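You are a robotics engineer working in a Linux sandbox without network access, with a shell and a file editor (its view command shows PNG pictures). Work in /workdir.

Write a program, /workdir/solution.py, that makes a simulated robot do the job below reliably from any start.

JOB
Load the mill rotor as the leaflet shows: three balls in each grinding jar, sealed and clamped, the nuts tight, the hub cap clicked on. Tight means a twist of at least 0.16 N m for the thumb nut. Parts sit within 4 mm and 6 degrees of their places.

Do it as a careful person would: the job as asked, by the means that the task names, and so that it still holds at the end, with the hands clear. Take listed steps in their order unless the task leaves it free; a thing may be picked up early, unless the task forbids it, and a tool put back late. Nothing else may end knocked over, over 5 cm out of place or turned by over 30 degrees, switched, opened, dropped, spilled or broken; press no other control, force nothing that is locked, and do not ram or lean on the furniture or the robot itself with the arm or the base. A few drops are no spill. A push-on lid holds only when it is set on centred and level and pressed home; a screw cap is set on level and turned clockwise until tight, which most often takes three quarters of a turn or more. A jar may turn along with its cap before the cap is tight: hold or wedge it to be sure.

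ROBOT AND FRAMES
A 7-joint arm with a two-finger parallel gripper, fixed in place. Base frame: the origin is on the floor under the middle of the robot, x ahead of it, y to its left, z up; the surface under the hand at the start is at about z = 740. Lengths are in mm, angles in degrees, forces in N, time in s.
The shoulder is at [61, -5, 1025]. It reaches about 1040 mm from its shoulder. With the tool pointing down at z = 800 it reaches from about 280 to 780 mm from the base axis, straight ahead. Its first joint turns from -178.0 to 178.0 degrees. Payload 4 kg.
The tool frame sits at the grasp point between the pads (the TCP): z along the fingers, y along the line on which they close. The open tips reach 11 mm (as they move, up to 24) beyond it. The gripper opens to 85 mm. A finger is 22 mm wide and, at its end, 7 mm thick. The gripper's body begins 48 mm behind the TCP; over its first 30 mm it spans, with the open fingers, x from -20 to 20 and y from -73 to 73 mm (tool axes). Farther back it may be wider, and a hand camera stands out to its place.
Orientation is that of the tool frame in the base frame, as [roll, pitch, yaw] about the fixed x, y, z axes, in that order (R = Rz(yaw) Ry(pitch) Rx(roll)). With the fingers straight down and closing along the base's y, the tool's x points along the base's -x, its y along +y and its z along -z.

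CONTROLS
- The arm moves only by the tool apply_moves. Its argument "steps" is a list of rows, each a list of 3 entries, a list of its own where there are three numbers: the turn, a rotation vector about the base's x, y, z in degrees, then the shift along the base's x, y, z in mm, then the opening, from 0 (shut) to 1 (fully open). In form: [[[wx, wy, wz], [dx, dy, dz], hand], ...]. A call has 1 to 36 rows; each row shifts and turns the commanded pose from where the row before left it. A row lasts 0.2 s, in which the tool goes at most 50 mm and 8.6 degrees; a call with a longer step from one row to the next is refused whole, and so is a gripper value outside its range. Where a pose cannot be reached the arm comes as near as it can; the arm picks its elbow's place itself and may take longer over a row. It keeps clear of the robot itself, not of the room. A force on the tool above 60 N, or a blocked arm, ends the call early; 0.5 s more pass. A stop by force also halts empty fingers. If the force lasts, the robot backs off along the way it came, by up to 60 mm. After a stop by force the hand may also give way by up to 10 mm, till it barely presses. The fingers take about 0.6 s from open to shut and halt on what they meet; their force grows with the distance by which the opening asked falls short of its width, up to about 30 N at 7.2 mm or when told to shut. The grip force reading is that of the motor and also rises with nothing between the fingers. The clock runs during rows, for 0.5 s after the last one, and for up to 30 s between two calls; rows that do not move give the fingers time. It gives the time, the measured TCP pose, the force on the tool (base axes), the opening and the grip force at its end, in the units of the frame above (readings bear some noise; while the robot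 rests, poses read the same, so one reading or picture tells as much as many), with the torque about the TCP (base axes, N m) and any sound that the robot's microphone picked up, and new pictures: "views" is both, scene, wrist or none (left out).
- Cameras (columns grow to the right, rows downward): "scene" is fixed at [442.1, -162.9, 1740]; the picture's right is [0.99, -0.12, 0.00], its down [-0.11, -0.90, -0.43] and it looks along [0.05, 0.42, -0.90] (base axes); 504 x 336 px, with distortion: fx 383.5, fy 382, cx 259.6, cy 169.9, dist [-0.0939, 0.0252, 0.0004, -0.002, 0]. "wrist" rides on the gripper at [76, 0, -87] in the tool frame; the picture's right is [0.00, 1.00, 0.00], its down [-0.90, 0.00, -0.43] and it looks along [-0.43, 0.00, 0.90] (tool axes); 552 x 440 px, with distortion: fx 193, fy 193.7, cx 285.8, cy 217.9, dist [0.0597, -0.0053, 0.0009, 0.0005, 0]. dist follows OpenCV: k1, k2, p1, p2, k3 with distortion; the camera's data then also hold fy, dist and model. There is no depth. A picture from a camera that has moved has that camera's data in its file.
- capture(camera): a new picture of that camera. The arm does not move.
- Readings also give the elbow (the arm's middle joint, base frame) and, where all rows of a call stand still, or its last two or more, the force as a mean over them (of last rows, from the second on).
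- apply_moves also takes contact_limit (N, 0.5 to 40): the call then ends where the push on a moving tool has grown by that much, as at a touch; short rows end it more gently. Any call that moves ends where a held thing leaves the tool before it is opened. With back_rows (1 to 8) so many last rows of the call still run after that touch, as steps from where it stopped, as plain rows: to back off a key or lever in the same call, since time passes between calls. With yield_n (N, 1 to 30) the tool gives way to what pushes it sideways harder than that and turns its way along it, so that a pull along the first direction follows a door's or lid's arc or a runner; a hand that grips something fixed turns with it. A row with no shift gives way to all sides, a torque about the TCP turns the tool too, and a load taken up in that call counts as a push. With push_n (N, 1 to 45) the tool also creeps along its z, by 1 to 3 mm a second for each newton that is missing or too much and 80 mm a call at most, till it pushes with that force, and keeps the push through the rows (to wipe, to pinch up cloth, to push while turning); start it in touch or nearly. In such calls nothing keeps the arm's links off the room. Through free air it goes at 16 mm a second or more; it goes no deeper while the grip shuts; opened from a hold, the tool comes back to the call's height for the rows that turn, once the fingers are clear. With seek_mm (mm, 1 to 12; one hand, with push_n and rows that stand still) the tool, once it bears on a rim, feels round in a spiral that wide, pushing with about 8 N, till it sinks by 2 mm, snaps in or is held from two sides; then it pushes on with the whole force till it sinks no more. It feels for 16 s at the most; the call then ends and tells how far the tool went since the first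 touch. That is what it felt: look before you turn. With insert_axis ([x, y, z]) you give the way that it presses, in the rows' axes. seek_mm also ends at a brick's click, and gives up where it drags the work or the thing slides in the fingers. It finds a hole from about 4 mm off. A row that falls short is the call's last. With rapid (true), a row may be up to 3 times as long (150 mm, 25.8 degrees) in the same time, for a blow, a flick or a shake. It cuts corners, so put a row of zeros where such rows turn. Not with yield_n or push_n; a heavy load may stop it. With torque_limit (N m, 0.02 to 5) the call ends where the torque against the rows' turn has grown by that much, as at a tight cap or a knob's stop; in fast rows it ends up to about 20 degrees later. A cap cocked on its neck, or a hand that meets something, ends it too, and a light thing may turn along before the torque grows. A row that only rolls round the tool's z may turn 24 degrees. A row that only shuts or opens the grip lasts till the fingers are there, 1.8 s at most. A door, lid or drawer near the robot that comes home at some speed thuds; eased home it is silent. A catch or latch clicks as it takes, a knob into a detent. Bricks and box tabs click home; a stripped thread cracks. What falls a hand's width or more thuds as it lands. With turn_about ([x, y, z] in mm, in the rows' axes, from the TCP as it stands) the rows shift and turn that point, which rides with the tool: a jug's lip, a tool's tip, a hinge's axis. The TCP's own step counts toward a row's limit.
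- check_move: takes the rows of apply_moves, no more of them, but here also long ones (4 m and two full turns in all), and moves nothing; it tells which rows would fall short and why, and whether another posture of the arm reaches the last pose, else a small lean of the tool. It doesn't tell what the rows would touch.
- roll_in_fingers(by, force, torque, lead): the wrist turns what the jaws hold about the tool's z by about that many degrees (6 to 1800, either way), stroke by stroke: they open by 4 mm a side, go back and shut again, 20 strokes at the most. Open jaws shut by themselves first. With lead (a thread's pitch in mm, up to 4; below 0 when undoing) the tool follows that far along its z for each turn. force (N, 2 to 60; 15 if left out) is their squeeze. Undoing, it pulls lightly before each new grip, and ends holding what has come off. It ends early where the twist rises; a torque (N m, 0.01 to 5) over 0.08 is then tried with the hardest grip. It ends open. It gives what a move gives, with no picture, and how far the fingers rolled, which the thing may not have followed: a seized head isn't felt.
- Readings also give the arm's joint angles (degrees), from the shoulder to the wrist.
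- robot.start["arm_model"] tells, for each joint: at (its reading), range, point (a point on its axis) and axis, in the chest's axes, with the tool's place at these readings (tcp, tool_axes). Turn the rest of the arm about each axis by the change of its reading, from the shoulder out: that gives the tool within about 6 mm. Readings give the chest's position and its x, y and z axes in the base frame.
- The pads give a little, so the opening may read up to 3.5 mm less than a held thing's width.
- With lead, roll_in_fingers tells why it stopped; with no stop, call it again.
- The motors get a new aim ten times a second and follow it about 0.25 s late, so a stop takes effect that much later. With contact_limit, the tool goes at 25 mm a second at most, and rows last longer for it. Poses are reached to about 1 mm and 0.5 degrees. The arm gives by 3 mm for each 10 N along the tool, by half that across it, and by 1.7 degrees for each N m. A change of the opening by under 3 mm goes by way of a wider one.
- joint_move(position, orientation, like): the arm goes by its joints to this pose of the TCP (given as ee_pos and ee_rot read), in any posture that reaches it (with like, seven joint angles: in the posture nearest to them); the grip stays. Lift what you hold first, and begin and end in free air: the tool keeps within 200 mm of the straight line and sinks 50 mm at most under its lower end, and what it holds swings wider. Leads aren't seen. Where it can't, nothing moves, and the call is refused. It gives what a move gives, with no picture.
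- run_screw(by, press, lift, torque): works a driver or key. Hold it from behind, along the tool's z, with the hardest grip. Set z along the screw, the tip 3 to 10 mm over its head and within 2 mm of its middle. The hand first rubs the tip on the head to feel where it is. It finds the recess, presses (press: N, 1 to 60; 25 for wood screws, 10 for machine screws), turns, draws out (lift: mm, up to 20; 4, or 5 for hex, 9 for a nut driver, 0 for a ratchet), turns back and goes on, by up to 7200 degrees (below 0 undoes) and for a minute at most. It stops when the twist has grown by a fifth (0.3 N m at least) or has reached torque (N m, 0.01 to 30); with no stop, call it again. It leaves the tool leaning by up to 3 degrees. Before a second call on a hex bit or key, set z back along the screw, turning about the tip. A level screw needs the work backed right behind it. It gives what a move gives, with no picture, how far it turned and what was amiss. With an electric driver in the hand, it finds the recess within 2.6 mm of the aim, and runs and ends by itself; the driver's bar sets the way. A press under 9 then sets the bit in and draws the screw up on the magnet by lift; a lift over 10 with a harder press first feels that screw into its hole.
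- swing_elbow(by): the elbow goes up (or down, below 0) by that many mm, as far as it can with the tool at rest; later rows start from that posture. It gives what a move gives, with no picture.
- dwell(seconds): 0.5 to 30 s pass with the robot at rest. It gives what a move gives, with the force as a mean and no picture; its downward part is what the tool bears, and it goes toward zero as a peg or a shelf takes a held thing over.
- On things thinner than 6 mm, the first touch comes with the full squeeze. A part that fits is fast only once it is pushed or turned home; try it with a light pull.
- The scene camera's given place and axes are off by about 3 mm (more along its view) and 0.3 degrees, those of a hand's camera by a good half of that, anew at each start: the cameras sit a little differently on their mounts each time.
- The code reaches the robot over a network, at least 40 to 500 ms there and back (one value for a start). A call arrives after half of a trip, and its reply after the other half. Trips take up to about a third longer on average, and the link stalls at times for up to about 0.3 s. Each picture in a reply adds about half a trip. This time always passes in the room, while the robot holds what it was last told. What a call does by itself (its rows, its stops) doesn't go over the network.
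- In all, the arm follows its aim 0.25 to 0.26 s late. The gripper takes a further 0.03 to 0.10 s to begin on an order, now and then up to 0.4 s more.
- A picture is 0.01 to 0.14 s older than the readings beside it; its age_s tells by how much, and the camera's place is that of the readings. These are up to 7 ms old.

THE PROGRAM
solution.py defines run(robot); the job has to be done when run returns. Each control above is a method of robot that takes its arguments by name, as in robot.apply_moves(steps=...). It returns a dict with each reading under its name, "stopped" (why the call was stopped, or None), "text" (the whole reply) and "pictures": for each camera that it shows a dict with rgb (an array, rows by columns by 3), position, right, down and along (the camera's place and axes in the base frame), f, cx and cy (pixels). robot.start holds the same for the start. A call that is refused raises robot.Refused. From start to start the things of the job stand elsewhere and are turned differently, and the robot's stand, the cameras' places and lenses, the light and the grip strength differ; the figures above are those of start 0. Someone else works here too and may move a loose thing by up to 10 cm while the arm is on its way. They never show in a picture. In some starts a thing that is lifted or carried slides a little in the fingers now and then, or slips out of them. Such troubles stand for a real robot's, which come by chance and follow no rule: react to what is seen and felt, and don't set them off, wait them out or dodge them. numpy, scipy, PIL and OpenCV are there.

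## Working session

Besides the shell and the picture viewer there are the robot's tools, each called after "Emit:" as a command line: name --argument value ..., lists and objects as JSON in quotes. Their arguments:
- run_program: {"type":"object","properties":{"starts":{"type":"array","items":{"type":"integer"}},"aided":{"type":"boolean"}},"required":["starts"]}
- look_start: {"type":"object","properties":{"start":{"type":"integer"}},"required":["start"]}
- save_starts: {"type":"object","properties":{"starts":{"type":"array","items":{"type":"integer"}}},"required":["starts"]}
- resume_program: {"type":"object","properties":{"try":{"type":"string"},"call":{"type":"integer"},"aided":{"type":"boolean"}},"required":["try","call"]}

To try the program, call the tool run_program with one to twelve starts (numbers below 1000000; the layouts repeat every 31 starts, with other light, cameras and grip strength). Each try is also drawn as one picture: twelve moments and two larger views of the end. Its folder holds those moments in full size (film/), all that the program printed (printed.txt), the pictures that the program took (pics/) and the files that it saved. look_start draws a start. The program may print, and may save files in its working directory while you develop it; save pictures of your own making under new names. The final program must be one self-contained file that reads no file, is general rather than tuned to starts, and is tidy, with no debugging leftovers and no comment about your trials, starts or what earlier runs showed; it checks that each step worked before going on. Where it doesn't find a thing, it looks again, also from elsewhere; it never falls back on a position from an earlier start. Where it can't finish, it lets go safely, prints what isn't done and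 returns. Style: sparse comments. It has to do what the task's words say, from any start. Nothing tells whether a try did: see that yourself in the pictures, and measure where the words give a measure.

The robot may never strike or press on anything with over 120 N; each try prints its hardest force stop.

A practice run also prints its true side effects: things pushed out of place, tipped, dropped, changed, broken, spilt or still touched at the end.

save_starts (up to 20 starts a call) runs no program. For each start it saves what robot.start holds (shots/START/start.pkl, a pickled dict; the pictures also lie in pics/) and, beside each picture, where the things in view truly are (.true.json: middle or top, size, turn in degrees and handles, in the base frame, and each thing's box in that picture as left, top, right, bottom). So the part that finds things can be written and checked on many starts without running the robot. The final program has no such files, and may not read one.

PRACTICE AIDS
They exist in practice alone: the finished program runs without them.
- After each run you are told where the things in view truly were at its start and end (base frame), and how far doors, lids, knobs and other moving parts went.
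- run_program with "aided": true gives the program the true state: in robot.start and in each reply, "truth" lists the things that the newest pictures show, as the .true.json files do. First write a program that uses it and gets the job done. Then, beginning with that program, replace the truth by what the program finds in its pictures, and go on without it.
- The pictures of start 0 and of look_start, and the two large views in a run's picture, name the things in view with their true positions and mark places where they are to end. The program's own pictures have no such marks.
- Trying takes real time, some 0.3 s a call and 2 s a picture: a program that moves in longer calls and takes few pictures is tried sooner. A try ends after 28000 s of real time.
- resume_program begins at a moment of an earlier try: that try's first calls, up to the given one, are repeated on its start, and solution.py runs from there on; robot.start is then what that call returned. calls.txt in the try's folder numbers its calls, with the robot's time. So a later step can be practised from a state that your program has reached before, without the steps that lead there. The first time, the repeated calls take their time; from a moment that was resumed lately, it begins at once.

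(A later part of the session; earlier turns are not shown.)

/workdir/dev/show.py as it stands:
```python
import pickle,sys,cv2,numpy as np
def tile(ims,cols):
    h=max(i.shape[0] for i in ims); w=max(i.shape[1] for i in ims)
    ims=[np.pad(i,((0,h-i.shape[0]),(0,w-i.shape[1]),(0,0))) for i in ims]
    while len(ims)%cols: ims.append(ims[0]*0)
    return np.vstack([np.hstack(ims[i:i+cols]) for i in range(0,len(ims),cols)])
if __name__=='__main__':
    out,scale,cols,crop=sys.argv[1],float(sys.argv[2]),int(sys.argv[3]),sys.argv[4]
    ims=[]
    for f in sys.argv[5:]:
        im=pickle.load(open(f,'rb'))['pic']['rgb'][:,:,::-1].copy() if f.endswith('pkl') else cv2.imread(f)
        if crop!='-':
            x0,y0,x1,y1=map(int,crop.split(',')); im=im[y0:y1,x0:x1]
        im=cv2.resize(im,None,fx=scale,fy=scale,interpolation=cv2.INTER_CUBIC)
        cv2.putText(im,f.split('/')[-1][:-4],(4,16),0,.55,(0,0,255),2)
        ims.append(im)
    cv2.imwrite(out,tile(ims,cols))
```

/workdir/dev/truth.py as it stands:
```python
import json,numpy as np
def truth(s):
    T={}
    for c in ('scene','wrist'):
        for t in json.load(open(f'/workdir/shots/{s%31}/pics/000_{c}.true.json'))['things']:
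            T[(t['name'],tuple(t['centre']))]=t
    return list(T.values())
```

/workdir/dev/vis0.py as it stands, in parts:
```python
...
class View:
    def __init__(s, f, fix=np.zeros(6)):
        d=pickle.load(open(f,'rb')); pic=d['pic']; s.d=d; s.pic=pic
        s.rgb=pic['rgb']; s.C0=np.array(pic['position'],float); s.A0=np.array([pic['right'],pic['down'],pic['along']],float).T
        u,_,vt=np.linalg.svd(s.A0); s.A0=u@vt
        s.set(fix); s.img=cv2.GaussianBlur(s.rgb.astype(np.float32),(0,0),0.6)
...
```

View /workdir/v/a.png

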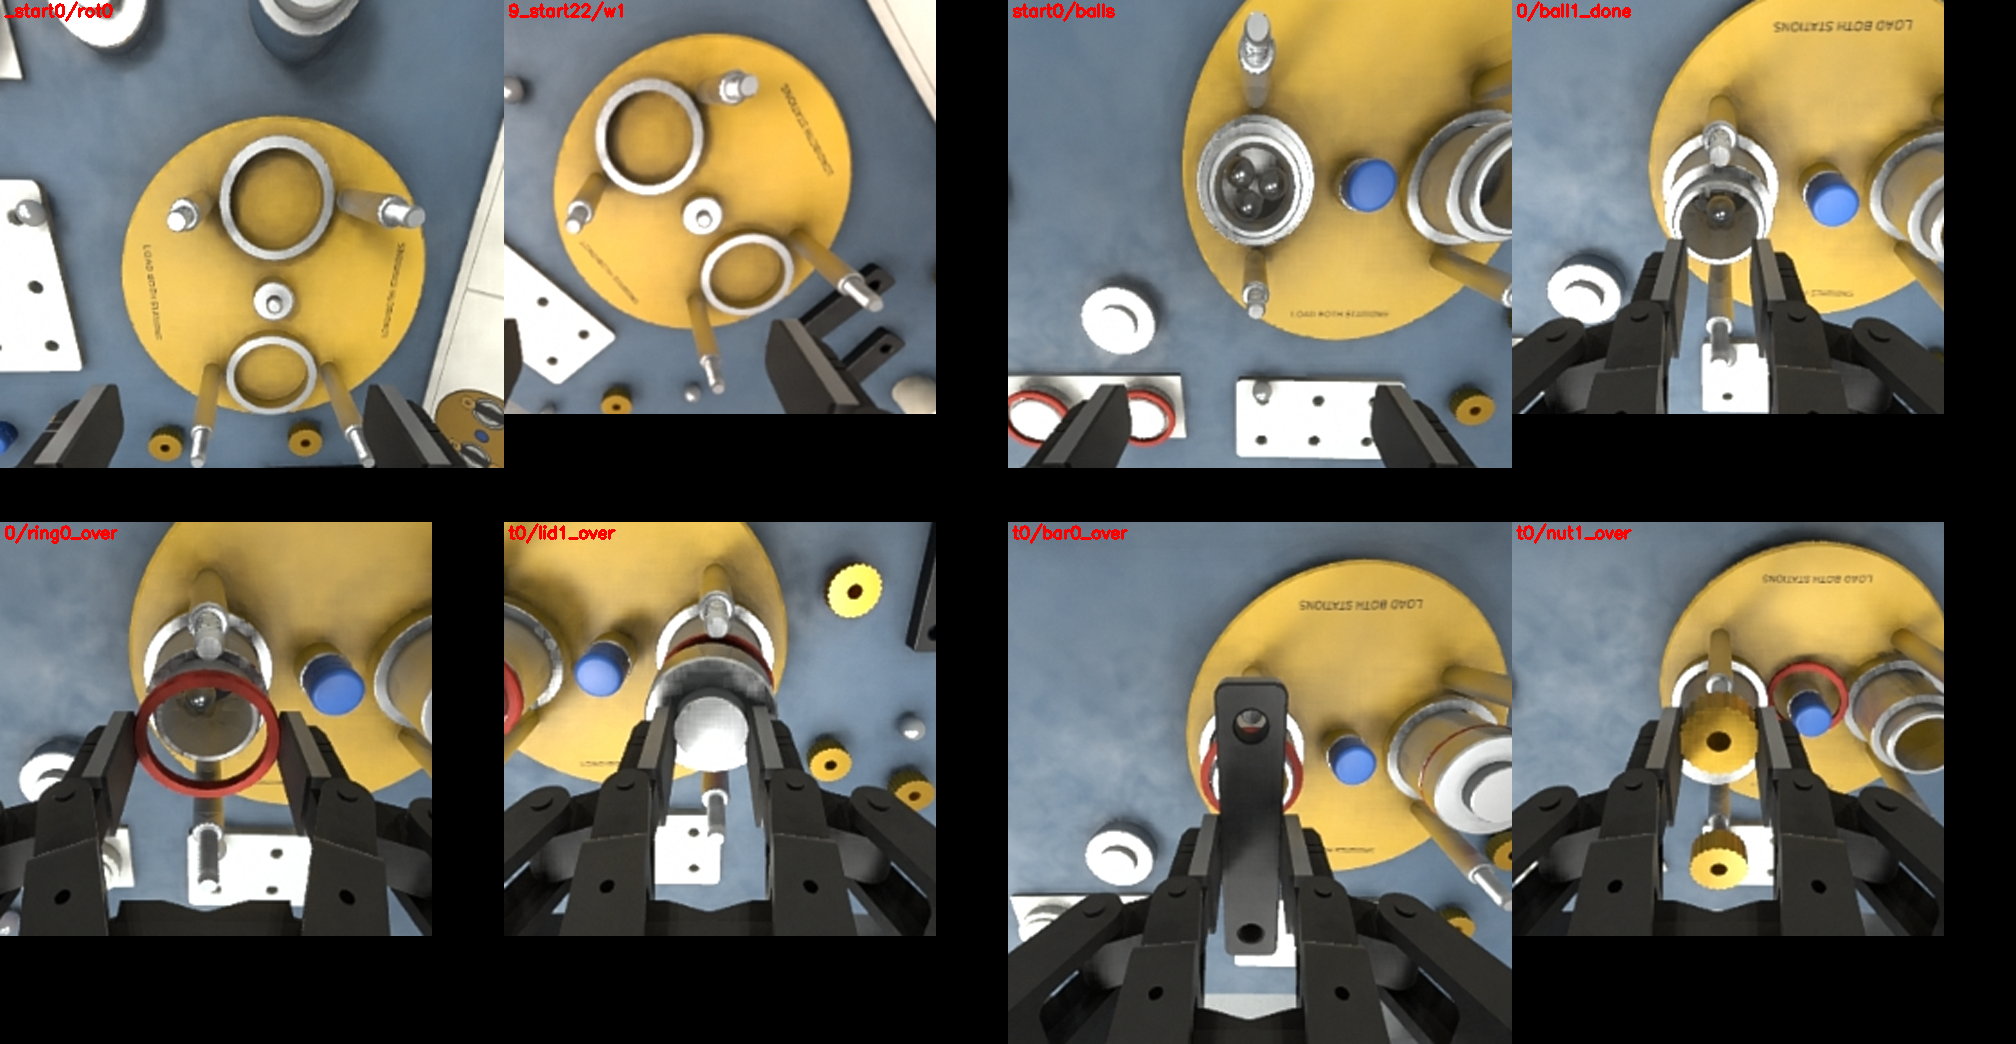

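```bash
mkdir -p /workdir/dev/src; cd /workdir; cat > dev/src/a_core.py <<'E'
"""Loads the mill rotor: hub cap, jars, balls, seal rings, lids, clamp bars and thumb nuts.

Lengths are in mm and angles in degrees. The hand's attitude is a heading (the side that its
camera is on) and a tilt (how far the fingers swing towards that heading).
"""
import math
from collections import namedtuple

import cv2
import numpy as np
from scipy import ndimage
from scipy.optimize import least_squares
from scipy.spatial.transform import Rotation

UP = np.array([0., 0., 1.])
TABLE = 740.
SHOULDER = np.array([60., 0., 1025.])
WRIST_REACH, WRIST_TO_TCP, FULL_GAP = 727., 309.5, 85.3


# ---------------------------------------------------------------- geometry

def rot(vector):
    return Rotation.from_rotvec(np.radians(vector)).as_matrix()


def way(angle):
    a = np.radians(angle)
    return np.stack([np.cos(a), np.sin(a), 0 * a], -1)


def wrap(angle, period=360.):
    return (angle + period / 2) % period - period / 2


def azimuth(p):
    return math.degrees(math.atan2(p[1] - SHOULDER[1], p[0] - SHOULDER[0]))


def apart(p, q):
    return math.hypot(p[0] - q[0], p[1] - q[1])


def at_height(p, height):
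    return np.array([p[0], p[1], TABLE + height])


def tool_axes(heading, tilt):
    c, s = math.cos(math.radians(heading)), math.sin(math.radians(heading))
    ct, st = math.cos(math.radians(tilt)), math.sin(math.radians(tilt))
    return np.array([[c * ct, s, c * st], [s * ct, -c, s * st], [st, 0., -ct]])


def reachable(tcp, axes, margin=0.):
    return 255 < np.linalg.norm(tcp - WRIST_TO_TCP * axes[:, 2] - SHOULDER) < WRIST_REACH - margin


def tip_depth(gap):
    """How far the finger tips stand beyond the TCP at this opening."""
    return math.sqrt(57.15 ** 2 - (gap / 2 - 5.3) ** 2) - 32.39


def hand_boxes(gap, shut=None):
    """Boxes (x0, x1, y0, y1, z0, z1) that hold the hand, and its fingers' sweep down to shut."""
    shut = gap if shut is None else shut
    tip, inner, outer = tip_depth(shut), shut / 2, gap / 2
    boxes = [(-20, 20, -40, 40, -90, -48), (66, 100, -15, 15, -112, -82), (38, 75, -15, 15, -125, -105),
             (38, 80, -45, 45, -160, -130), (-55, -38, -20, 20, -125, -85), (-38, 38, -38, 38, -160, -85),
             (-45, 45, -45, 45, -330, -160)]
    for half, thick, low, high in ((11, 7.5, 0, 16), (11, 13, 16, 30), (14, 22, 30, 44), (20, 31, 44, 110)):
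        boxes += [(-half, half, inner, outer + thick, tip - high, tip - low),
                  (-half, half, -outer - thick, -inner, tip - high, tip - low)]
    return boxes


def circle(radius, z, x=0., y=0., count=None):
    """Points on a level circle, each with its tangent."""
    count = count or int(np.clip(radius * 2.5, 16, 120))
    angles = np.arange(count) * 360. / count
    return np.hstack([way(angles) * radius + [x, y, z], way(angles + 90)])


def segment(a, b, count):
    a, b = np.array(a, float), np.array(b, float)
    return np.hstack([np.linspace(a, b, count), np.tile((b - a) / np.linalg.norm(b - a), (count, 1))])


def placed(outline, foot, axes):
    return np.hstack([outline[:, :3] @ axes.T + foot, outline[:, 3:] @ axes.T])

E
cat > dev/src/b_view.py <<'E'

# ---------------------------------------------------------------- pictures

def sample(image, uv):
    flat = uv.reshape(-1, 2).astype(np.float32)
    padded = np.vstack([flat, np.zeros((-len(flat) % 1024, 2), np.float32)]).reshape(-1, 1024, 2)
    out = cv2.remap(image, padded, None, cv2.INTER_LINEAR, borderMode=cv2.BORDER_CONSTANT)
    return out.reshape(-1, *image.shape[2:])[:len(flat)].reshape(*uv.shape[:-1], *image.shape[2:])


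def ramp(x, zero, one):
    return np.clip((x - zero) / (one - zero), 0, 1).astype(np.float32)


class View:
    """A picture and its camera. The hand's camera is placed by the arm's readings and its mount."""

    def __init__(self, picture, tcp=None, axes=None, gap=None, mount=None):
        self.picture, self.tcp, self.tool = picture, tcp, axes
        self.rgb = cv2.GaussianBlur(picture['rgb'].astype(np.float32), (0, 0), .6)
        self.free = np.zeros(self.rgb.shape[:2], np.float32)
        self.free[3:-3, 3:-3] = 1
        if mount is None:
            self.eye = np.array(picture['position'], float)
            self.axes = np.array([picture['right'], picture['down'], picture['along']], float).T
        else:
            self.set_mount(mount)
            self.mask_hand(gap)

    def set_mount(self, mount):
        self.eye, self.axes = self.tcp + self.tool @ mount[:3], self.tool @ rot(mount[3:])

    def mask_hand(self, gap):
        for x0, x1, y0, y1, z0, z1 in hand_boxes(gap):
            if z1 > -60:
                corners = np.array([(x, y, z) for x in (x0, x1) for y in (y0, y1)
                                    for z in (max(z0, -85), z1)], float)
                uv = self.project(self.tcp + corners @ self.tool.T, fold=True)
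                cv2.fillConvexPoly(self.free, cv2.convexHull(np.round(uv).astype(np.int32)), 0.)
        self.free = cv2.erode(self.free, np.ones((5, 5), np.uint8))

    def project(self, points, fold=False):
        q = (points - self.eye) @ self.axes
        depth = np.maximum(q[..., 2], 1e-3)
        x, y = q[..., 0] / depth, q[..., 1] / depth
        r = np.minimum(x * x + y * y, 5.)
        pic = self.picture
        k1, k2, p1, p2, k3 = pic.get('dist', (0,) * 5)
        g = 1 + r * (k1 + r * (k2 + r * k3))
        u = pic['f'] * (x * g + 2 * p1 * x * y + p2 * (r + 2 * x * x)) + pic['cx']
        v = pic.get('fy', pic['f']) * (y * g + p1 * (r + 2 * y * y) + 2 * p2 * x * y) + pic['cy']
        uv = np.stack([u, v], -1)
        return uv if fold else np.where((r < 5)[..., None], uv, -99.)

    def sees(self, points):
        return sample(self.free, self.project(points)) > .99

    def normals(self, outline):
        uv = self.project(outline[..., :3])
        t = self.project(outline[..., :3] + .1 * outline[..., 3:]) - uv
        t /= np.linalg.norm(t, axis=-1, keepdims=True) + 1e-9
        return uv, np.stack([t[..., 1], -t[..., 0]], -1)

    def edges(self, outline, window):
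        """The strongest edge within so many pixels across each point of an outline."""
        uv, normal = self.normals(outline)
        steps = np.arange(-window - .75, window + .76, .25)
        profile = sample(self.rgb, uv[:, None] + steps[None, :, None] * normal[:, None])
        slope = np.linalg.norm(profile[:, 4:] - profile[:, :-4], axis=2)
        best = slope.argmax(1)
        k, rows = np.clip(best, 1, slope.shape[1] - 2), np.arange(len(uv))
        a, b, c = slope[rows, k - 1], slope[rows, k], slope[rows, k + 1]
        shift = steps[k + 2] + .25 * np.clip((a - c) / (2 * (a - 2 * b + c) - 1e-9), -1, 1)
        seen = sample(self.free, uv) > .99
        return uv + shift[:, None] * normal, normal, seen & (k == best) & (b > 7), seen


def fit_edges(views, outline_of, guess, spread, windows=(3, 2, 1.3, 1)):
    """Fits outline_of(x, view) to the edges; gives x and the share of the outline that lies on one."""
    x = guess = np.array(guess, float)
    spread = np.array(spread, float)

    def misses(x, found):
        return np.concatenate([((v.project(outline_of(x, v)[:, :3]) - uv) * normal).sum(1)[good]
                               for v, (uv, normal, good, _) in zip(views, found)])

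    for window in windows:
        found = [v.edges(outline_of(x, v), window) for v in views]

        def residuals(x):
            miss = misses(x, found) / .35
            return np.r_[np.sign(miss) * np.sqrt(np.log1p(miss ** 2)) / 2, (x - guess) / spread]

        x = least_squares(residuals, x, x_scale=np.minimum(spread, 1), diff_step=None, max_nfev=25).x
    seen = sum(f[3].sum() for f in found)
    return x, (abs(misses(x, found)) < .6).sum() / max(seen, 12)

E
cat > dev/lib.py <<'E'
import glob,pickle,sys,os,numpy as np
np.set_printoptions(precision=2,suppress=True,linewidth=200)
sys.path.insert(0,'/workdir/dev')
from show import tile
from truth import truth
for _f in sorted(glob.glob('/workdir/dev/src/*.py')): exec(compile(open(_f).read(),_f,'exec'))
def mount0(d):
    c=d['pic']; R=d['R']; A=np.array([c['right'],c['down'],c['along']]).T
    return np.r_[(np.array(c['position'])-d['p'])@R, Rotation.from_matrix(R.T@A).as_rotvec(degrees=True)]
def load(f,mount=None):
    d=pickle.load(open(f,'rb')); v=View(d['pic'],d['p'],d['R'],d['gap'],mount0(d) if mount is None else mount); v.d=d; return v
def overlay(v,P,k=3,pad=10,mask=False):
    uv=v.project(P[:,:3]); ok=uv[:,0]>-50
    x0,y0,x1,y1=np.clip(np.r_[uv[ok].min(0)-pad,uv[ok].max(0)+pad].astype(int),0,[552,440,552,440])
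    im=v.picture['rgb'][:,:,::-1].copy()
    if mask: im[v.free<.5,1]+=40
    im=cv2.resize(im[y0:y1,x0:x1],None,fx=k,fy=k,interpolation=cv2.INTER_CUBIC)
    for u in uv[ok]: cv2.circle(im,tuple(np.round(((u-[x0,y0]+.5)*k-.5)*16).astype(int)),10,(255,0,255),-1,cv2.LINE_AA,4)
    return im
E
cat > dev/t1.py <<'E'
from lib import *
import time
def model(d):
    R,zr,ri,ro,zs,rh,zh=d
    return np.vstack([circle(R,zr)]+[circle(r,zs,x) for r in (ri,ro) for x in (-58,58)]+[circle(rh,zh)])
D0=[100,22,26.75,32.2,35.7,12.4,38.3]
for s,fs in [(0,sorted(glob.glob('/workdir/runs/005_start0/rot*.pkl')))]+[(s,[f'/workdir/runs/009_start{s}/w{i}.pkl' for i in (0,1,2,3,7)]) for s in (1,5,11,12,22,24)]:
    V=[load(f) for f in fs]; m0=mount0(V[0].d); r=[t for t in truth(s) if t['name']=='mill rotor'][0]
    def o(x,v):
        v.set_mount(x[4:10]); return placed(model(x[10:]),np.r_[x[:2],TABLE+x[3]],rot(UP*x[2]))
    t=time.time()
    x,q=fit_edges(V,o,np.r_[r['centre'][:2],r['yaw'],0,m0,D0],[5,5,3,.01]+[4]*3+[.5]*3+[1,3,1,1,3,1,3],(5,4,3,2,1.3,1,1))
    print(s,x[:3]-np.r_[r['centre'][:2],r['yaw']],x[4:7],x[7:10]-m0[3:],x[10:],round(q,2),round(time.time()-t,1))
    if s==22:
        cv2.imwrite('/workdir/v/a.png',tile([overlay(v,o(x,v),mask=True,k=2.5,pad=40) for v in V[:3]],3))
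E
cd dev; python3 t1.py
```

```text
Traceback (most recent call last):
  File "/workdir/dev/t1.py", line 12, in <module>
    x,q=fit_edges(V,o,np.r_[r['centre'][:2],r['yaw'],0,m0,D0],[5,5,3,.01]+[4]*3+[.5]*3+[1,3,1,1,3,1,3],(5,4,3,2,1.3,1,1))
        ~~~~~~~~~^^^^^^^^^^^^^^^^^^^^^^^^^^^^^^^^^^^^^^^^^^^^^^^^^^^^^^^^^^^^^^^^^^^^^^^^^^^^^^^^^^^^^^^^^^^^^^^^^^^^^^^^
  File "/workdir/dev/src/b_view.py", line 94, in fit_edges
    x = least_squares(residuals, x, x_scale=np.minimum(spread, 1), diff_step=None, max_nfev=25).x
        ~~~~~~~~~~~~~^^^^^^^^^^^^^^^^^^^^^^^^^^^^^^^^^^^^^^^^^^^^^^^^^^^^^^^^^^^^^^^^^^^^^^^^^^
  File "/workdir/dev/src/b_view.py", line 91, in residuals
    miss = misses(x, found) / .35
           ~~~~~~^^^^^^^^^^
  File "/workdir/dev/src/b_view.py", line 84, in misses
    return np.concatenate([((v.project(outline_of(x, v)[:, :3]) - uv) * normal).sum(1)[good]
                             ~~~~~~~~~~~~~~~~~~~~~~~~~~~~~~~~~~~^~~~
ValueError: operands could not be broadcast together with shapes (438,2) (443,2) 
```

View /workdir/v/a.png

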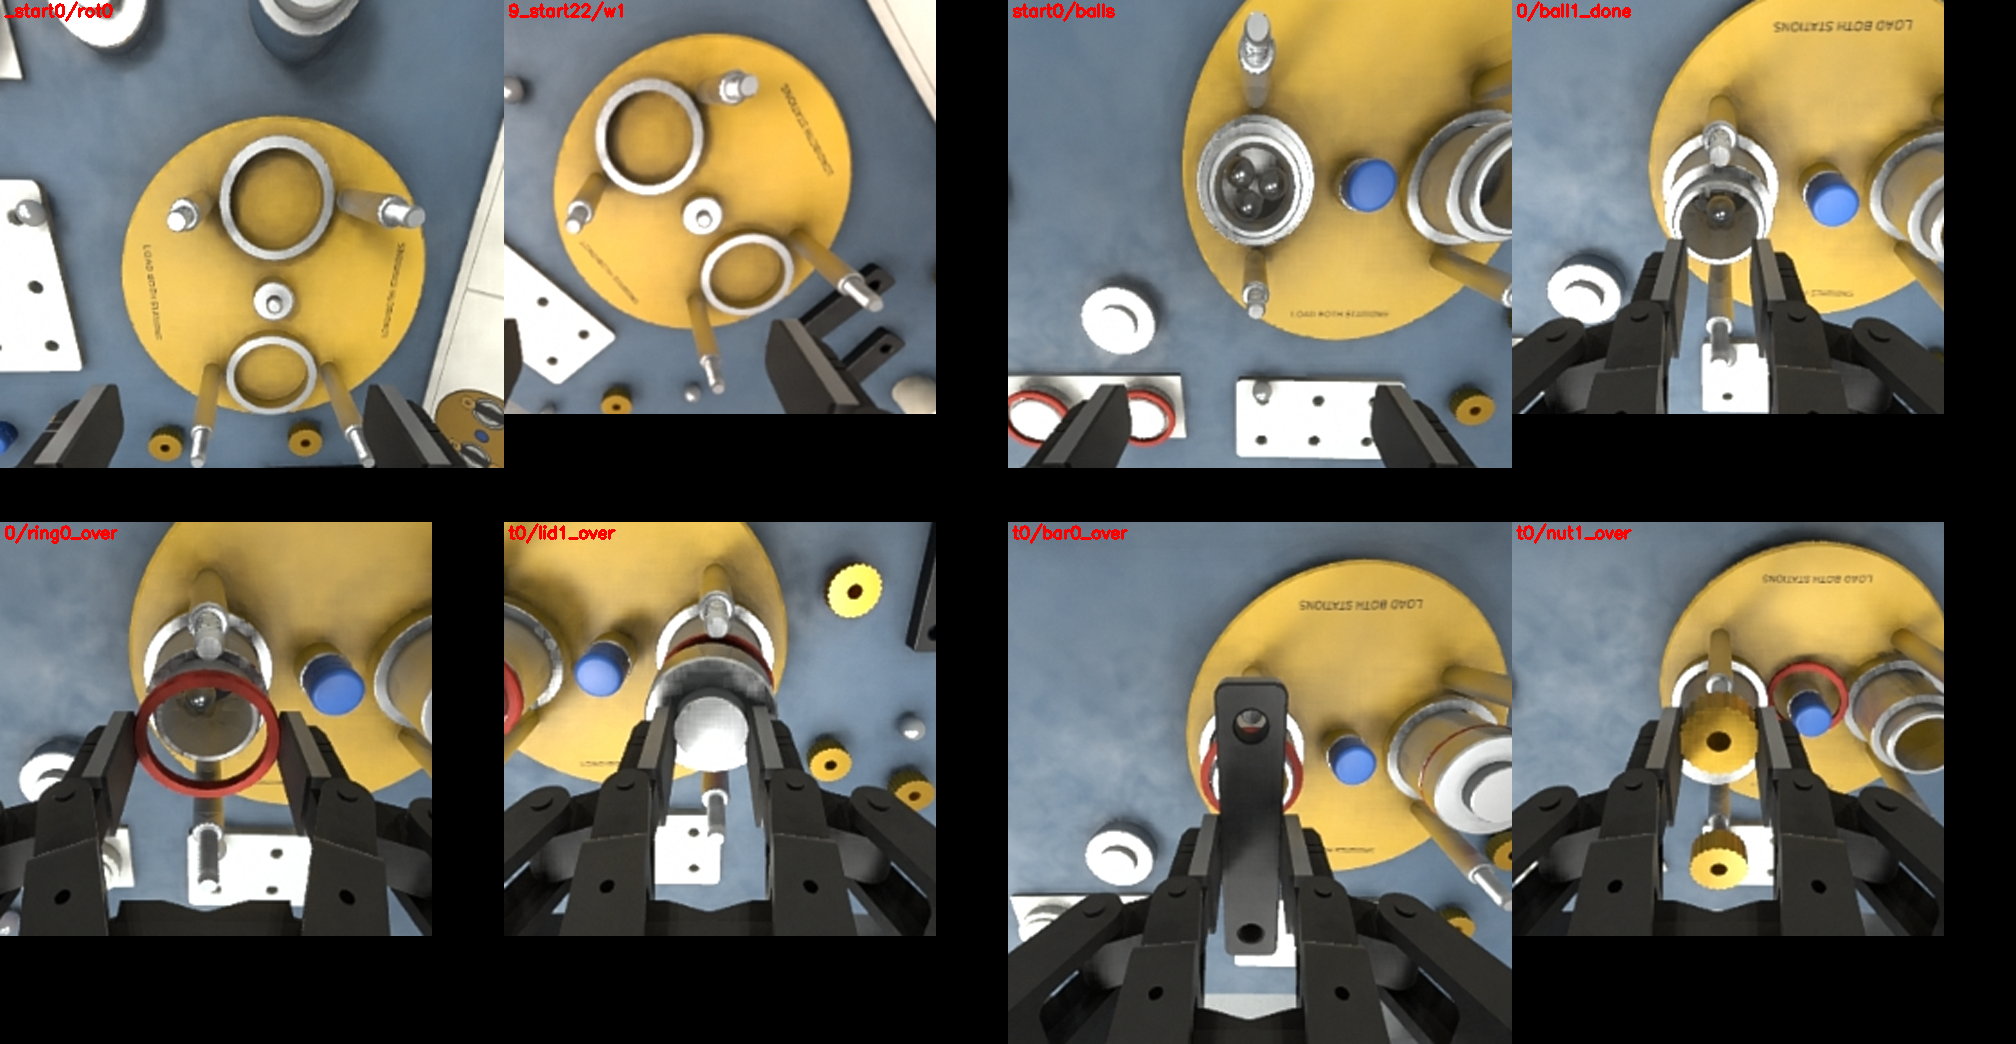

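```bash
cd /workdir; python3 - <<'E'
s=open('dev/src/b_view.py').read()
i=s.index('def fit_edges')
s=s[:i]+'''def fit_edges(views, outline_of, guess, spread, windows=(3, 2, 1.5, 1, 1)):
    """Fits outline_of(x, view) to the edges; gives x and the share of the outline that lies on one."""
    x = guess = np.array(guess, float)
    prior = np.array(spread, float) ** -2.

    def misses(x, found):
        return np.concatenate([((v.project(outline_of(x, v)[:, :3]) - uv) * normal).sum(1)[good]
                               for v, (uv, normal, good, _) in zip(views, found)])

    for window in windows:
        found = [v.edges(outline_of(x, v), window) for v in views]
        miss = misses(x, found)
        jacobian = np.stack([(misses(x + d, found) - miss) / .01 for d in .01 * np.eye(len(x))], 1)
        step = 0 * x
        for scale in np.geomspace(window, .25, 8):
            weighted = jacobian.T * 2 / (1 + ((miss + jacobian @ step) / scale) ** 2)
            step = -np.linalg.solve(weighted @ jacobian + np.diag(prior), weighted @ miss + prior * (x - guess))
        x = x + step
    seen = sum(f[3].sum() for f in found)
    return x, (abs(misses(x, found)) < .6).sum() / max(seen, 12)

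'''
open('dev/src/b_view.py','w').write(s)
s=open('dev/src/a_core.py').read().replace("from scipy.optimize import least_squares\n","")
open('dev/src/a_core.py','w').write(s)
s=open('dev/t1.py').read().replace("circle(r,zs,x)","circle(r,zs,x,count=60)").replace("circle(rh,zh)","circle(rh,zh,count=24)")
open('dev/t1.py','w').write(s)
E
cd dev; python3 t1.py
```

```text
0 [-0.4  -0.06  0.42] [ 73.12   0.83 -89.64] [ 0.1   0.03 -0.05] [100.14  20.97  26.76  32.22  35.21  12.33  38.7 ] 0.95 0.2
1 [-0.32  0.24 -2.42] [ 72.47   1.18 -84.88] [ 0.08 -0.01  0.28] [99.66 21.58 29.6  30.01 31.58 12.43 38.31] 0.54 0.2
5 [ 0.6  -0.04  2.95] [ 73.87  -1.6  -90.11] [-0.17  0.57 -0.14] [99.98 21.86 29.78 29.85 32.52 12.43 39.57] 0.62 0.2
11 [-0.21 -0.47 -0.14] [ 75.55   2.15 -91.03] [-0.11 -0.02  0.14] [99.81 22.81 26.76 32.17 36.57 12.38 39.56] 0.89 0.2
12 [-0.29  0.67  0.1 ] [ 73.79   0.42 -86.33] [-0.17  0.12 -0.15] [100.18  19.53  26.76  32.2   33.51  12.35  36.49] 0.9 0.2
22 [-0.1   0.43 -3.38] [ 73.79  -0.48 -87.14] [ 0.25  0.06 -0.34] [99.92 21.76 29.72 29.8  33.06 12.51 38.86] 0.63 0.2
24 [ 0.09  0.69 -3.07] [ 74.23  -0.42 -88.36] [0.01 0.27 0.14] [99.97 21.02 29.74 29.79 31.62 12.61 37.66] 0.63 0.2
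```

```bash
cd /workdir/dev; cat > t1.py <<'E'
from lib import *
def model(d):
    R,zr,ri,ro,zs,rh,zh=d
    return np.vstack([circle(R,zr,count=120)]+[circle(r,zs,x,count=60) for r in (ri,ro) for x in (-58,58)]+[circle(rh,zh,count=24)])
D0=[100,22,26.75,32.2,36,12.4,39]
M={}
for s,fs in [(0,sorted(glob.glob('/workdir/runs/005_start0/rot*.pkl')))]+[(s,[f'/workdir/runs/009_start{s}/w{i}.pkl' for i in (0,1,2)]) for s in (1,5,11,12,22,24)]:
    V=[load(f) for f in fs]; m0=mount0(V[0].d); r=[t for t in truth(s) if t['name']=='mill rotor'][0]
    def o1(x,v):
        v.set_mount(x[3:9]); return placed(circle(100,22),np.r_[x[:2],TABLE],np.eye(3))
    def o(x,v):
        v.set_mount(x[3:9]); return placed(model(x[9:]),np.r_[x[:2],TABLE],rot(UP*x[2]))
    x0=np.r_[r['centre'][:2],r['yaw'],m0]
    x,q=fit_edges(V,o1,x0,[5,5,3]+[4]*3+[.2]*3,(8,5,3,2))
    x,q=fit_edges(V,o,np.r_[x[:6],m0[3:],D0],[5,5,3]+[4]*3+[.3]*3+[1,3,1,1,.01,1,3],(1.5,1.5,1.3,1,1))
    print(s,x[:3]-x0[:3],x[3:6],x[6:9]-m0[3:],x[9:],round(q,2))
    M[s]=x[:9]
    if s==22:
        cv2.imwrite('/workdir/v/a.png',tile([overlay(v,o(x,v),mask=True,k=1.8,pad=90) for v in V[:3]],3))
pickle.dump(M,open('M.pkl','wb'))
# heights of known things with these mounts
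K={'grinding jar':[(20,55),(17.7,55)],'thumb nut':[(14.2,16),(4.15,16)],'seal ring':[(27,21),(21.5,21)],'grinding jar lid':[(25.2,14),(13.4,22)],'hub cap':[(11.3,17)]}
for s in M:
    fs=glob.glob('/workdir/runs/005_start0/[rjlcn]*[0-9].pkl') if s==0 else glob.glob(f'/workdir/runs/009_start{s}/w*.pkl')
    V=[load(f,M[s][3:]) for f in fs]
    out=[]
    for t in truth(s):
        if t['name'] in K:
            c=np.r_[t['centre'][:2],TABLE]; W=[v for v in V if v.sees(c[None]+UP*20)[0] and apart(v.eye,c)<.8*(v.eye[2]-TABLE)]
            if len(W)<3: continue
            O=np.vstack([circle(r,z) for r,z in K[t['name']]])
            x,q=fit_edges(W,lambda x,v:placed(O,x,np.eye(3)),c,[3,3,3],(1.2,1.2,1,1,1))
            out.append(f"{t['name'][-4:]} {x-c} {q:.2f}")
    print(s,*out,sep=' | ')
E
python3 t1.py
```

```text
0 [-0.39 -0.07  0.38] [ 73.12   0.91 -90.44] [ 0.11  0.02 -0.01] [100.14  21.76  26.76  32.22  36.    12.34  39.5 ] 0.95
1 [ 0.31 -0.35 -0.95] [ 73.12   2.33 -86.43] [ 0.21 -0.26  0.77] [100.12  22.07  26.79  32.18  36.    12.29  38.39] 0.95
5 [ 0.47 -0.04  0.4 ] [ 73.87  -1.44 -90.36] [-0.09  0.6  -0.3 ] [100.22  21.4   26.68  32.24  36.    12.31  39.43] 0.95
11 [-0.18 -0.45 -0.02] [ 76.04   1.83 -90.65] [-0.22 -0.06  0.01] [99.79 22.53 26.77 32.2  36.   12.42 39.14] 0.94
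12 [-0.28  0.63  0.07] [ 73.53   0.51 -88.54] [-0.12  0.13 -0.15] [100.16  21.71  26.75  32.14  36.    12.32  38.82] 0.96
22 [-0.04  0.11 -0.94] [ 74.35  -1.23 -87.99] [0.01 0.09 0.21] [100.06  22.08  26.66  32.23  36.    12.55  39.05] 0.94
24 [ 0.25  0.32 -0.64] [ 73.98   1.45 -90.39] [0.41 0.01 0.58] [100.34  21.7   26.65  32.3   36.    12.42  39.03] 0.95
0 |  jar [0.29 0.24 0.82] 0.69 | ring [-0.05 -0.19  0.53] 0.42 |  lid [ 0.81 -0.21  1.12] 0.70 |  jar [-0.    0.12  1.06] 0.65 | ring [ 0.41 -0.32 -0.68] 0.57 |  lid [ 0.3  -0.18  0.67] 0.71 |  cap [ 0.28 -0.27  0.57] 0.58
1 | ring [ 0.84  0.17 -1.02] 0.42 |  lid [-0.25  0.27 -0.35] 0.35 | ring [-0.62  0.66 -0.34] 0.39 |  lid [ 1.15 -0.76  0.25] 0.50
5 | ring [-0.13  0.14 -0.5 ] 0.56 |  cap [-0.44  0.44 -2.12] 0.59
11 |  jar [ 0.16 -0.01 -0.1 ] 0.55 |  lid [ 0.09 -0.62 -0.21] 0.71 | ring [ 1.14 -0.58 -0.23] 0.44 |  lid [-0.53  0.21 -1.15] 0.70 |  cap [ 0.83 -0.61  0.22] 0.58
12 | ring [-0.07  0.33 -4.03] 0.57 |  lid [-0.28 -0.1   0.19] 0.75 |  jar [-0.24 -0.   -0.49] 0.55 | ring [ 0.16 -0.6  -0.21] 0.42 |  lid [-0.4  -0.52  0.69] 0.76
22 |  jar [-0.18 -0.01 -1.4 ] 0.40 |  lid [ 1.06 -1.22  0.43] 0.42 | ring [ 0.04  0.84 -2.83] 0.43 |  lid [ 1.24 -0.22  0.15] 0.50 |  nut [-0.39  0.75  0.61] 0.46
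24 | ring [-1.24  0.63 -2.23] 0.32 |  lid [0.69 0.94 0.08] 0.40 | ring [ 0.59  0.72 -0.64] 0.35 |  lid [0.48 0.96 1.07] 0.39 |  cap [ 0.61  0.95 -0.04] 0.44
```

View /workdir/v/a.png

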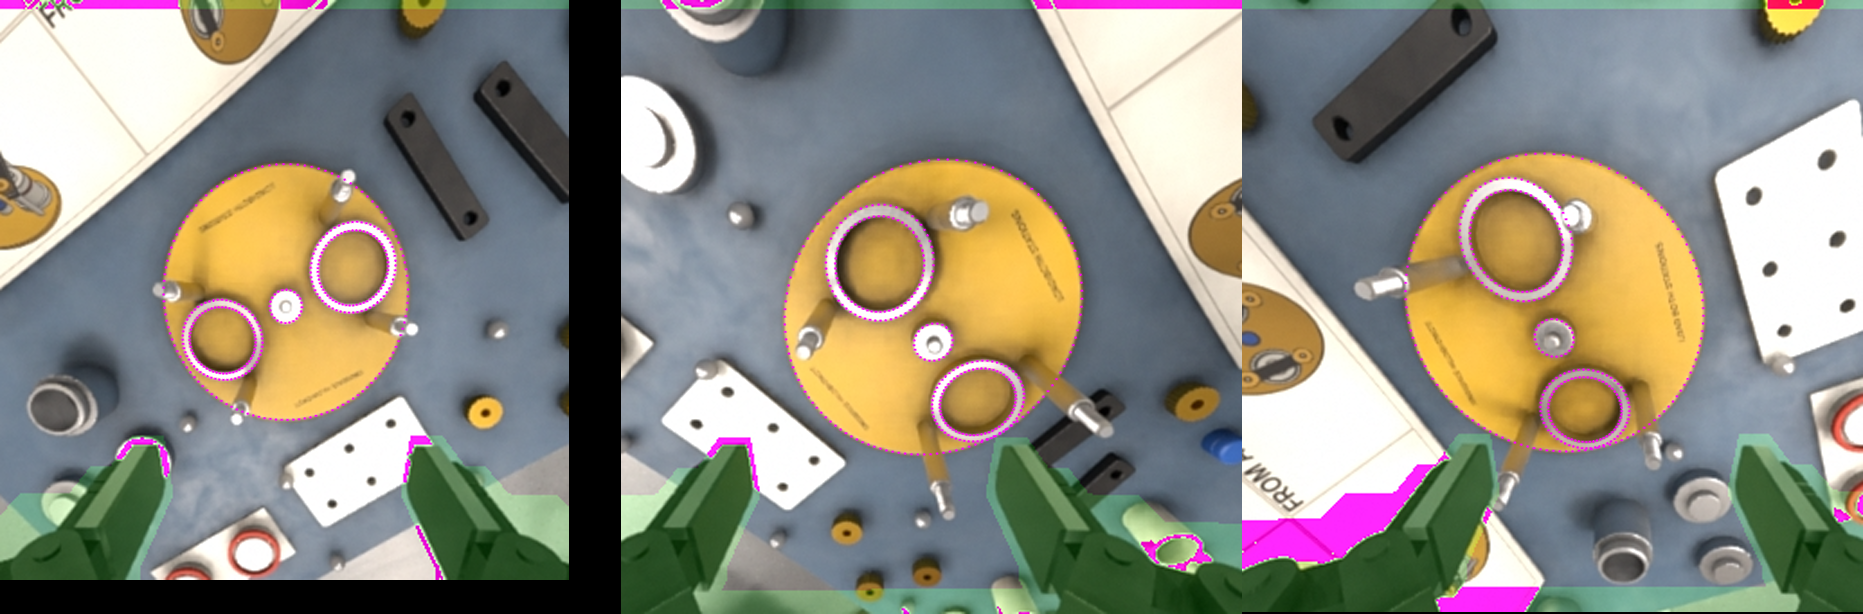

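```bash
cd /workdir/dev; python3 - <<'E'
s=open('src/a_core.py').read()
i=s.index('def circle')
s=s[:i]+'''def circle(radius, z, x=0., y=0., side=0, count=None):
    """Outline rows: point, tangent and the side it counts on (1 facing the eye, -1 away, 0 both)."""
    count = count or int(np.clip(radius * 2.5, 16, 120))
    angles = np.arange(count) * 360. / count
    return np.hstack([way(angles) * radius + [x, y, z], way(angles + 90), np.full((count, 1), side)])


def segment(a, b, count, side=0):
    a, b = np.array(a, float), np.array(b, float)
    return np.hstack([np.linspace(a, b, count), np.tile([*(b - a) / np.linalg.norm(b - a), side], (count, 1))])


def placed(outline, foot, axes=np.eye(3)):
    return np.hstack([outline[:, :3] @ axes.T + foot, outline[:, 3:6] @ axes.T, outline[:, 6:]])

'''
open('src/a_core.py','w').write(s)
s=open('src/b_view.py').read()
s=s.replace('''        t = self.project(outline[..., :3] + .1 * outline[..., 3:]) - uv
        t /= np.linalg.norm(t, axis=-1, keepdims=True) + 1e-9
        return uv, np.stack([t[..., 1], -t[..., 0]], -1)
''','''        t = self.project(outline[..., :3] + .1 * outline[..., 3:6]) - uv
        t /= np.linalg.norm(t, axis=-1, keepdims=True) + 1e-9
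        back = self.eye - outline[..., :3]
        facing = back[..., 0] * outline[..., 4] - back[..., 1] * outline[..., 3]
        seen = (sample(self.free, uv) > .99) & (facing * outline[..., 6] >= 0)
        return uv, np.stack([t[..., 1], -t[..., 0]], -1), seen
''').replace("uv, normal = self.normals(outline)","uv, normal, seen = self.normals(outline)").replace("        seen = sample(self.free, uv) > .99\n        return uv + shift","        return uv + shift")
open('src/b_view.py','w').write(s)
s=open('lib.py').read().replace("uv=v.project(P[:,:3]); ok=uv[:,0]>-50","uv,_,ok=v.normals(P)").replace("im[v.free<.5,1]+=40","im[v.free<.5,1]|=64")
open('lib.py','w').write(s)
E
cat > t1.py <<'E'
from lib import *
def model(d):
    R,zr,ri,ro,zs,rh,zh=d
    return np.vstack([circle(R,zr,count=120,side=-1)]+[circle(r,zs,x,count=60) for r in (ri,ro) for x in (-58,58)]+[circle(rh,zh,count=24)])
D0=[100,22,26.75,32.2,36,12.4,39]
M={}
for s,fs in [(0,sorted(glob.glob('/workdir/runs/005_start0/[rjlcn]*[0-9].pkl')))]+[(s,[f'/workdir/runs/009_start{s}/w{i}.pkl' for i in range(8)]) for s in (1,5,11,12,22,24)]:
    V=[load(f) for f in fs]; m0=mount0(V[0].d); r=[t for t in truth(s) if t['name']=='mill rotor'][0]
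    def o1(x,v):
        v.set_mount(x[3:9]); return placed(circle(100,22,side=-1),np.r_[x[:2],TABLE],np.eye(3))
    def o(x,v):
        v.set_mount(x[3:9]); return placed(model(x[9:]),np.r_[x[:2],TABLE],rot(UP*x[2]))
    x0=np.r_[r['centre'][:2],r['yaw'],m0]
    x,q=fit_edges(V,o1,x0,[5,5,3]+[4]*3+[.2]*3,(8,5,3,2))
    x,q=fit_edges(V,o,np.r_[x[:6],m0[3:],D0],[5,5,3]+[4]*3+[.3]*3+[1,3,1,1,.01,1,3],(1.5,1.5,1.3,1,1))
    print(s,x[:3]-x0[:3],x[3:6],x[6:9]-m0[3:],x[9:],round(q,2))
    M[s]=x[:9]
pickle.dump(M,open('M.pkl','wb'))
K={'jar':([(20,55),(17.7,55),(26,44)],[(502,368)]),'nut':([(14.2,16),(4.15,16)],[(570.8,54.2)]),'ring':([(27,21),(21.5,21)],[(376,236)]),'lid':([(25.2,14),(13.4,22)],[(429,299)]),'cap':([(11.3,17)],[(536,-2)])}
ims=[]
for k,(C,ps) in K.items():
    V=[load(f,M[0][3:]) for f in sorted(glob.glob(f'/workdir/runs/005_start0/{k}*.pkl'))]
    def o(x,v): return placed(np.vstack([circle(r,z,count=40) for r,z in x[2:].reshape(-1,2)]),np.r_[x[:2],TABLE])
    x,q=fit_edges(V,o,np.r_[ps[0],np.ravel(C)],[3]*(2+2*len(C)),(1.5,1.5,1,1,1,1))
    print(k,x,q); ims+=[overlay(v,o(x,v),k=3 if k in('jar','ring','lid') else 5,pad=22 if k in('jar','ring','lid') else 14) for v in V]
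cv2.imwrite('/workdir/v/a.png',tile(ims,5))
E
python3 t1.py
```

```text
0 [-0.46 -0.06  0.42] [ 73.8    1.01 -89.67] [ 0.02 -0.06 -0.05] [99.93 21.93 26.72 32.16 36.   12.38 39.04] 0.91
1 [-0.31  0.14 -0.34] [ 73.39   0.84 -85.52] [-0.07 -0.1   0.25] [99.7  22.46 26.7  32.13 36.   12.39 39.09] 0.86
5 [ 0.44 -0.06  0.4 ] [ 74.95  -1.52 -89.7 ] [-0.36  0.38 -0.23] [99.8  22.38 26.61 32.31 36.   12.53 39.49] 0.86
11 [-0.24 -0.46 -0.09] [ 75.91   2.32 -90.38] [-0.14 -0.13  0.12] [99.7  22.58 26.76 32.21 36.   12.44 39.6 ] 0.87
12 [-0.36  0.62  0.05] [ 73.73   0.4  -88.65] [-0.15  0.15 -0.14] [100.29  21.61  26.75  32.19  36.    12.34  39.08] 0.84
22 [-0.19  0.47 -0.4 ] [ 74.01  -0.72 -87.44] [ 0.2   0.02 -0.34] [99.81 22.43 26.63 32.24 36.   12.57 39.19] 0.89
24 [ 0.02  0.52 -0.16] [ 74.94  -0.7  -89.31] [-0.13  0.15  0.1 ] [99.82 22.58 26.56 32.28 36.   12.72 39.1 ] 0.83
jar [502.19 368.47  20.    55.3   17.77  55.18  25.9   43.47] 0.8555555555555555
nut [570.95  54.16  14.21  15.95   4.21  16.07] 0.9666666666666667
ring [376.45 235.63  27.29  19.17  22.19  20.76] 0.8041666666666667
lid [429.33 298.93  25.13  14.47  13.4   21.73] 0.775
cap [536.21  -2.29  11.52  16.25] 0.6166666666666667
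```

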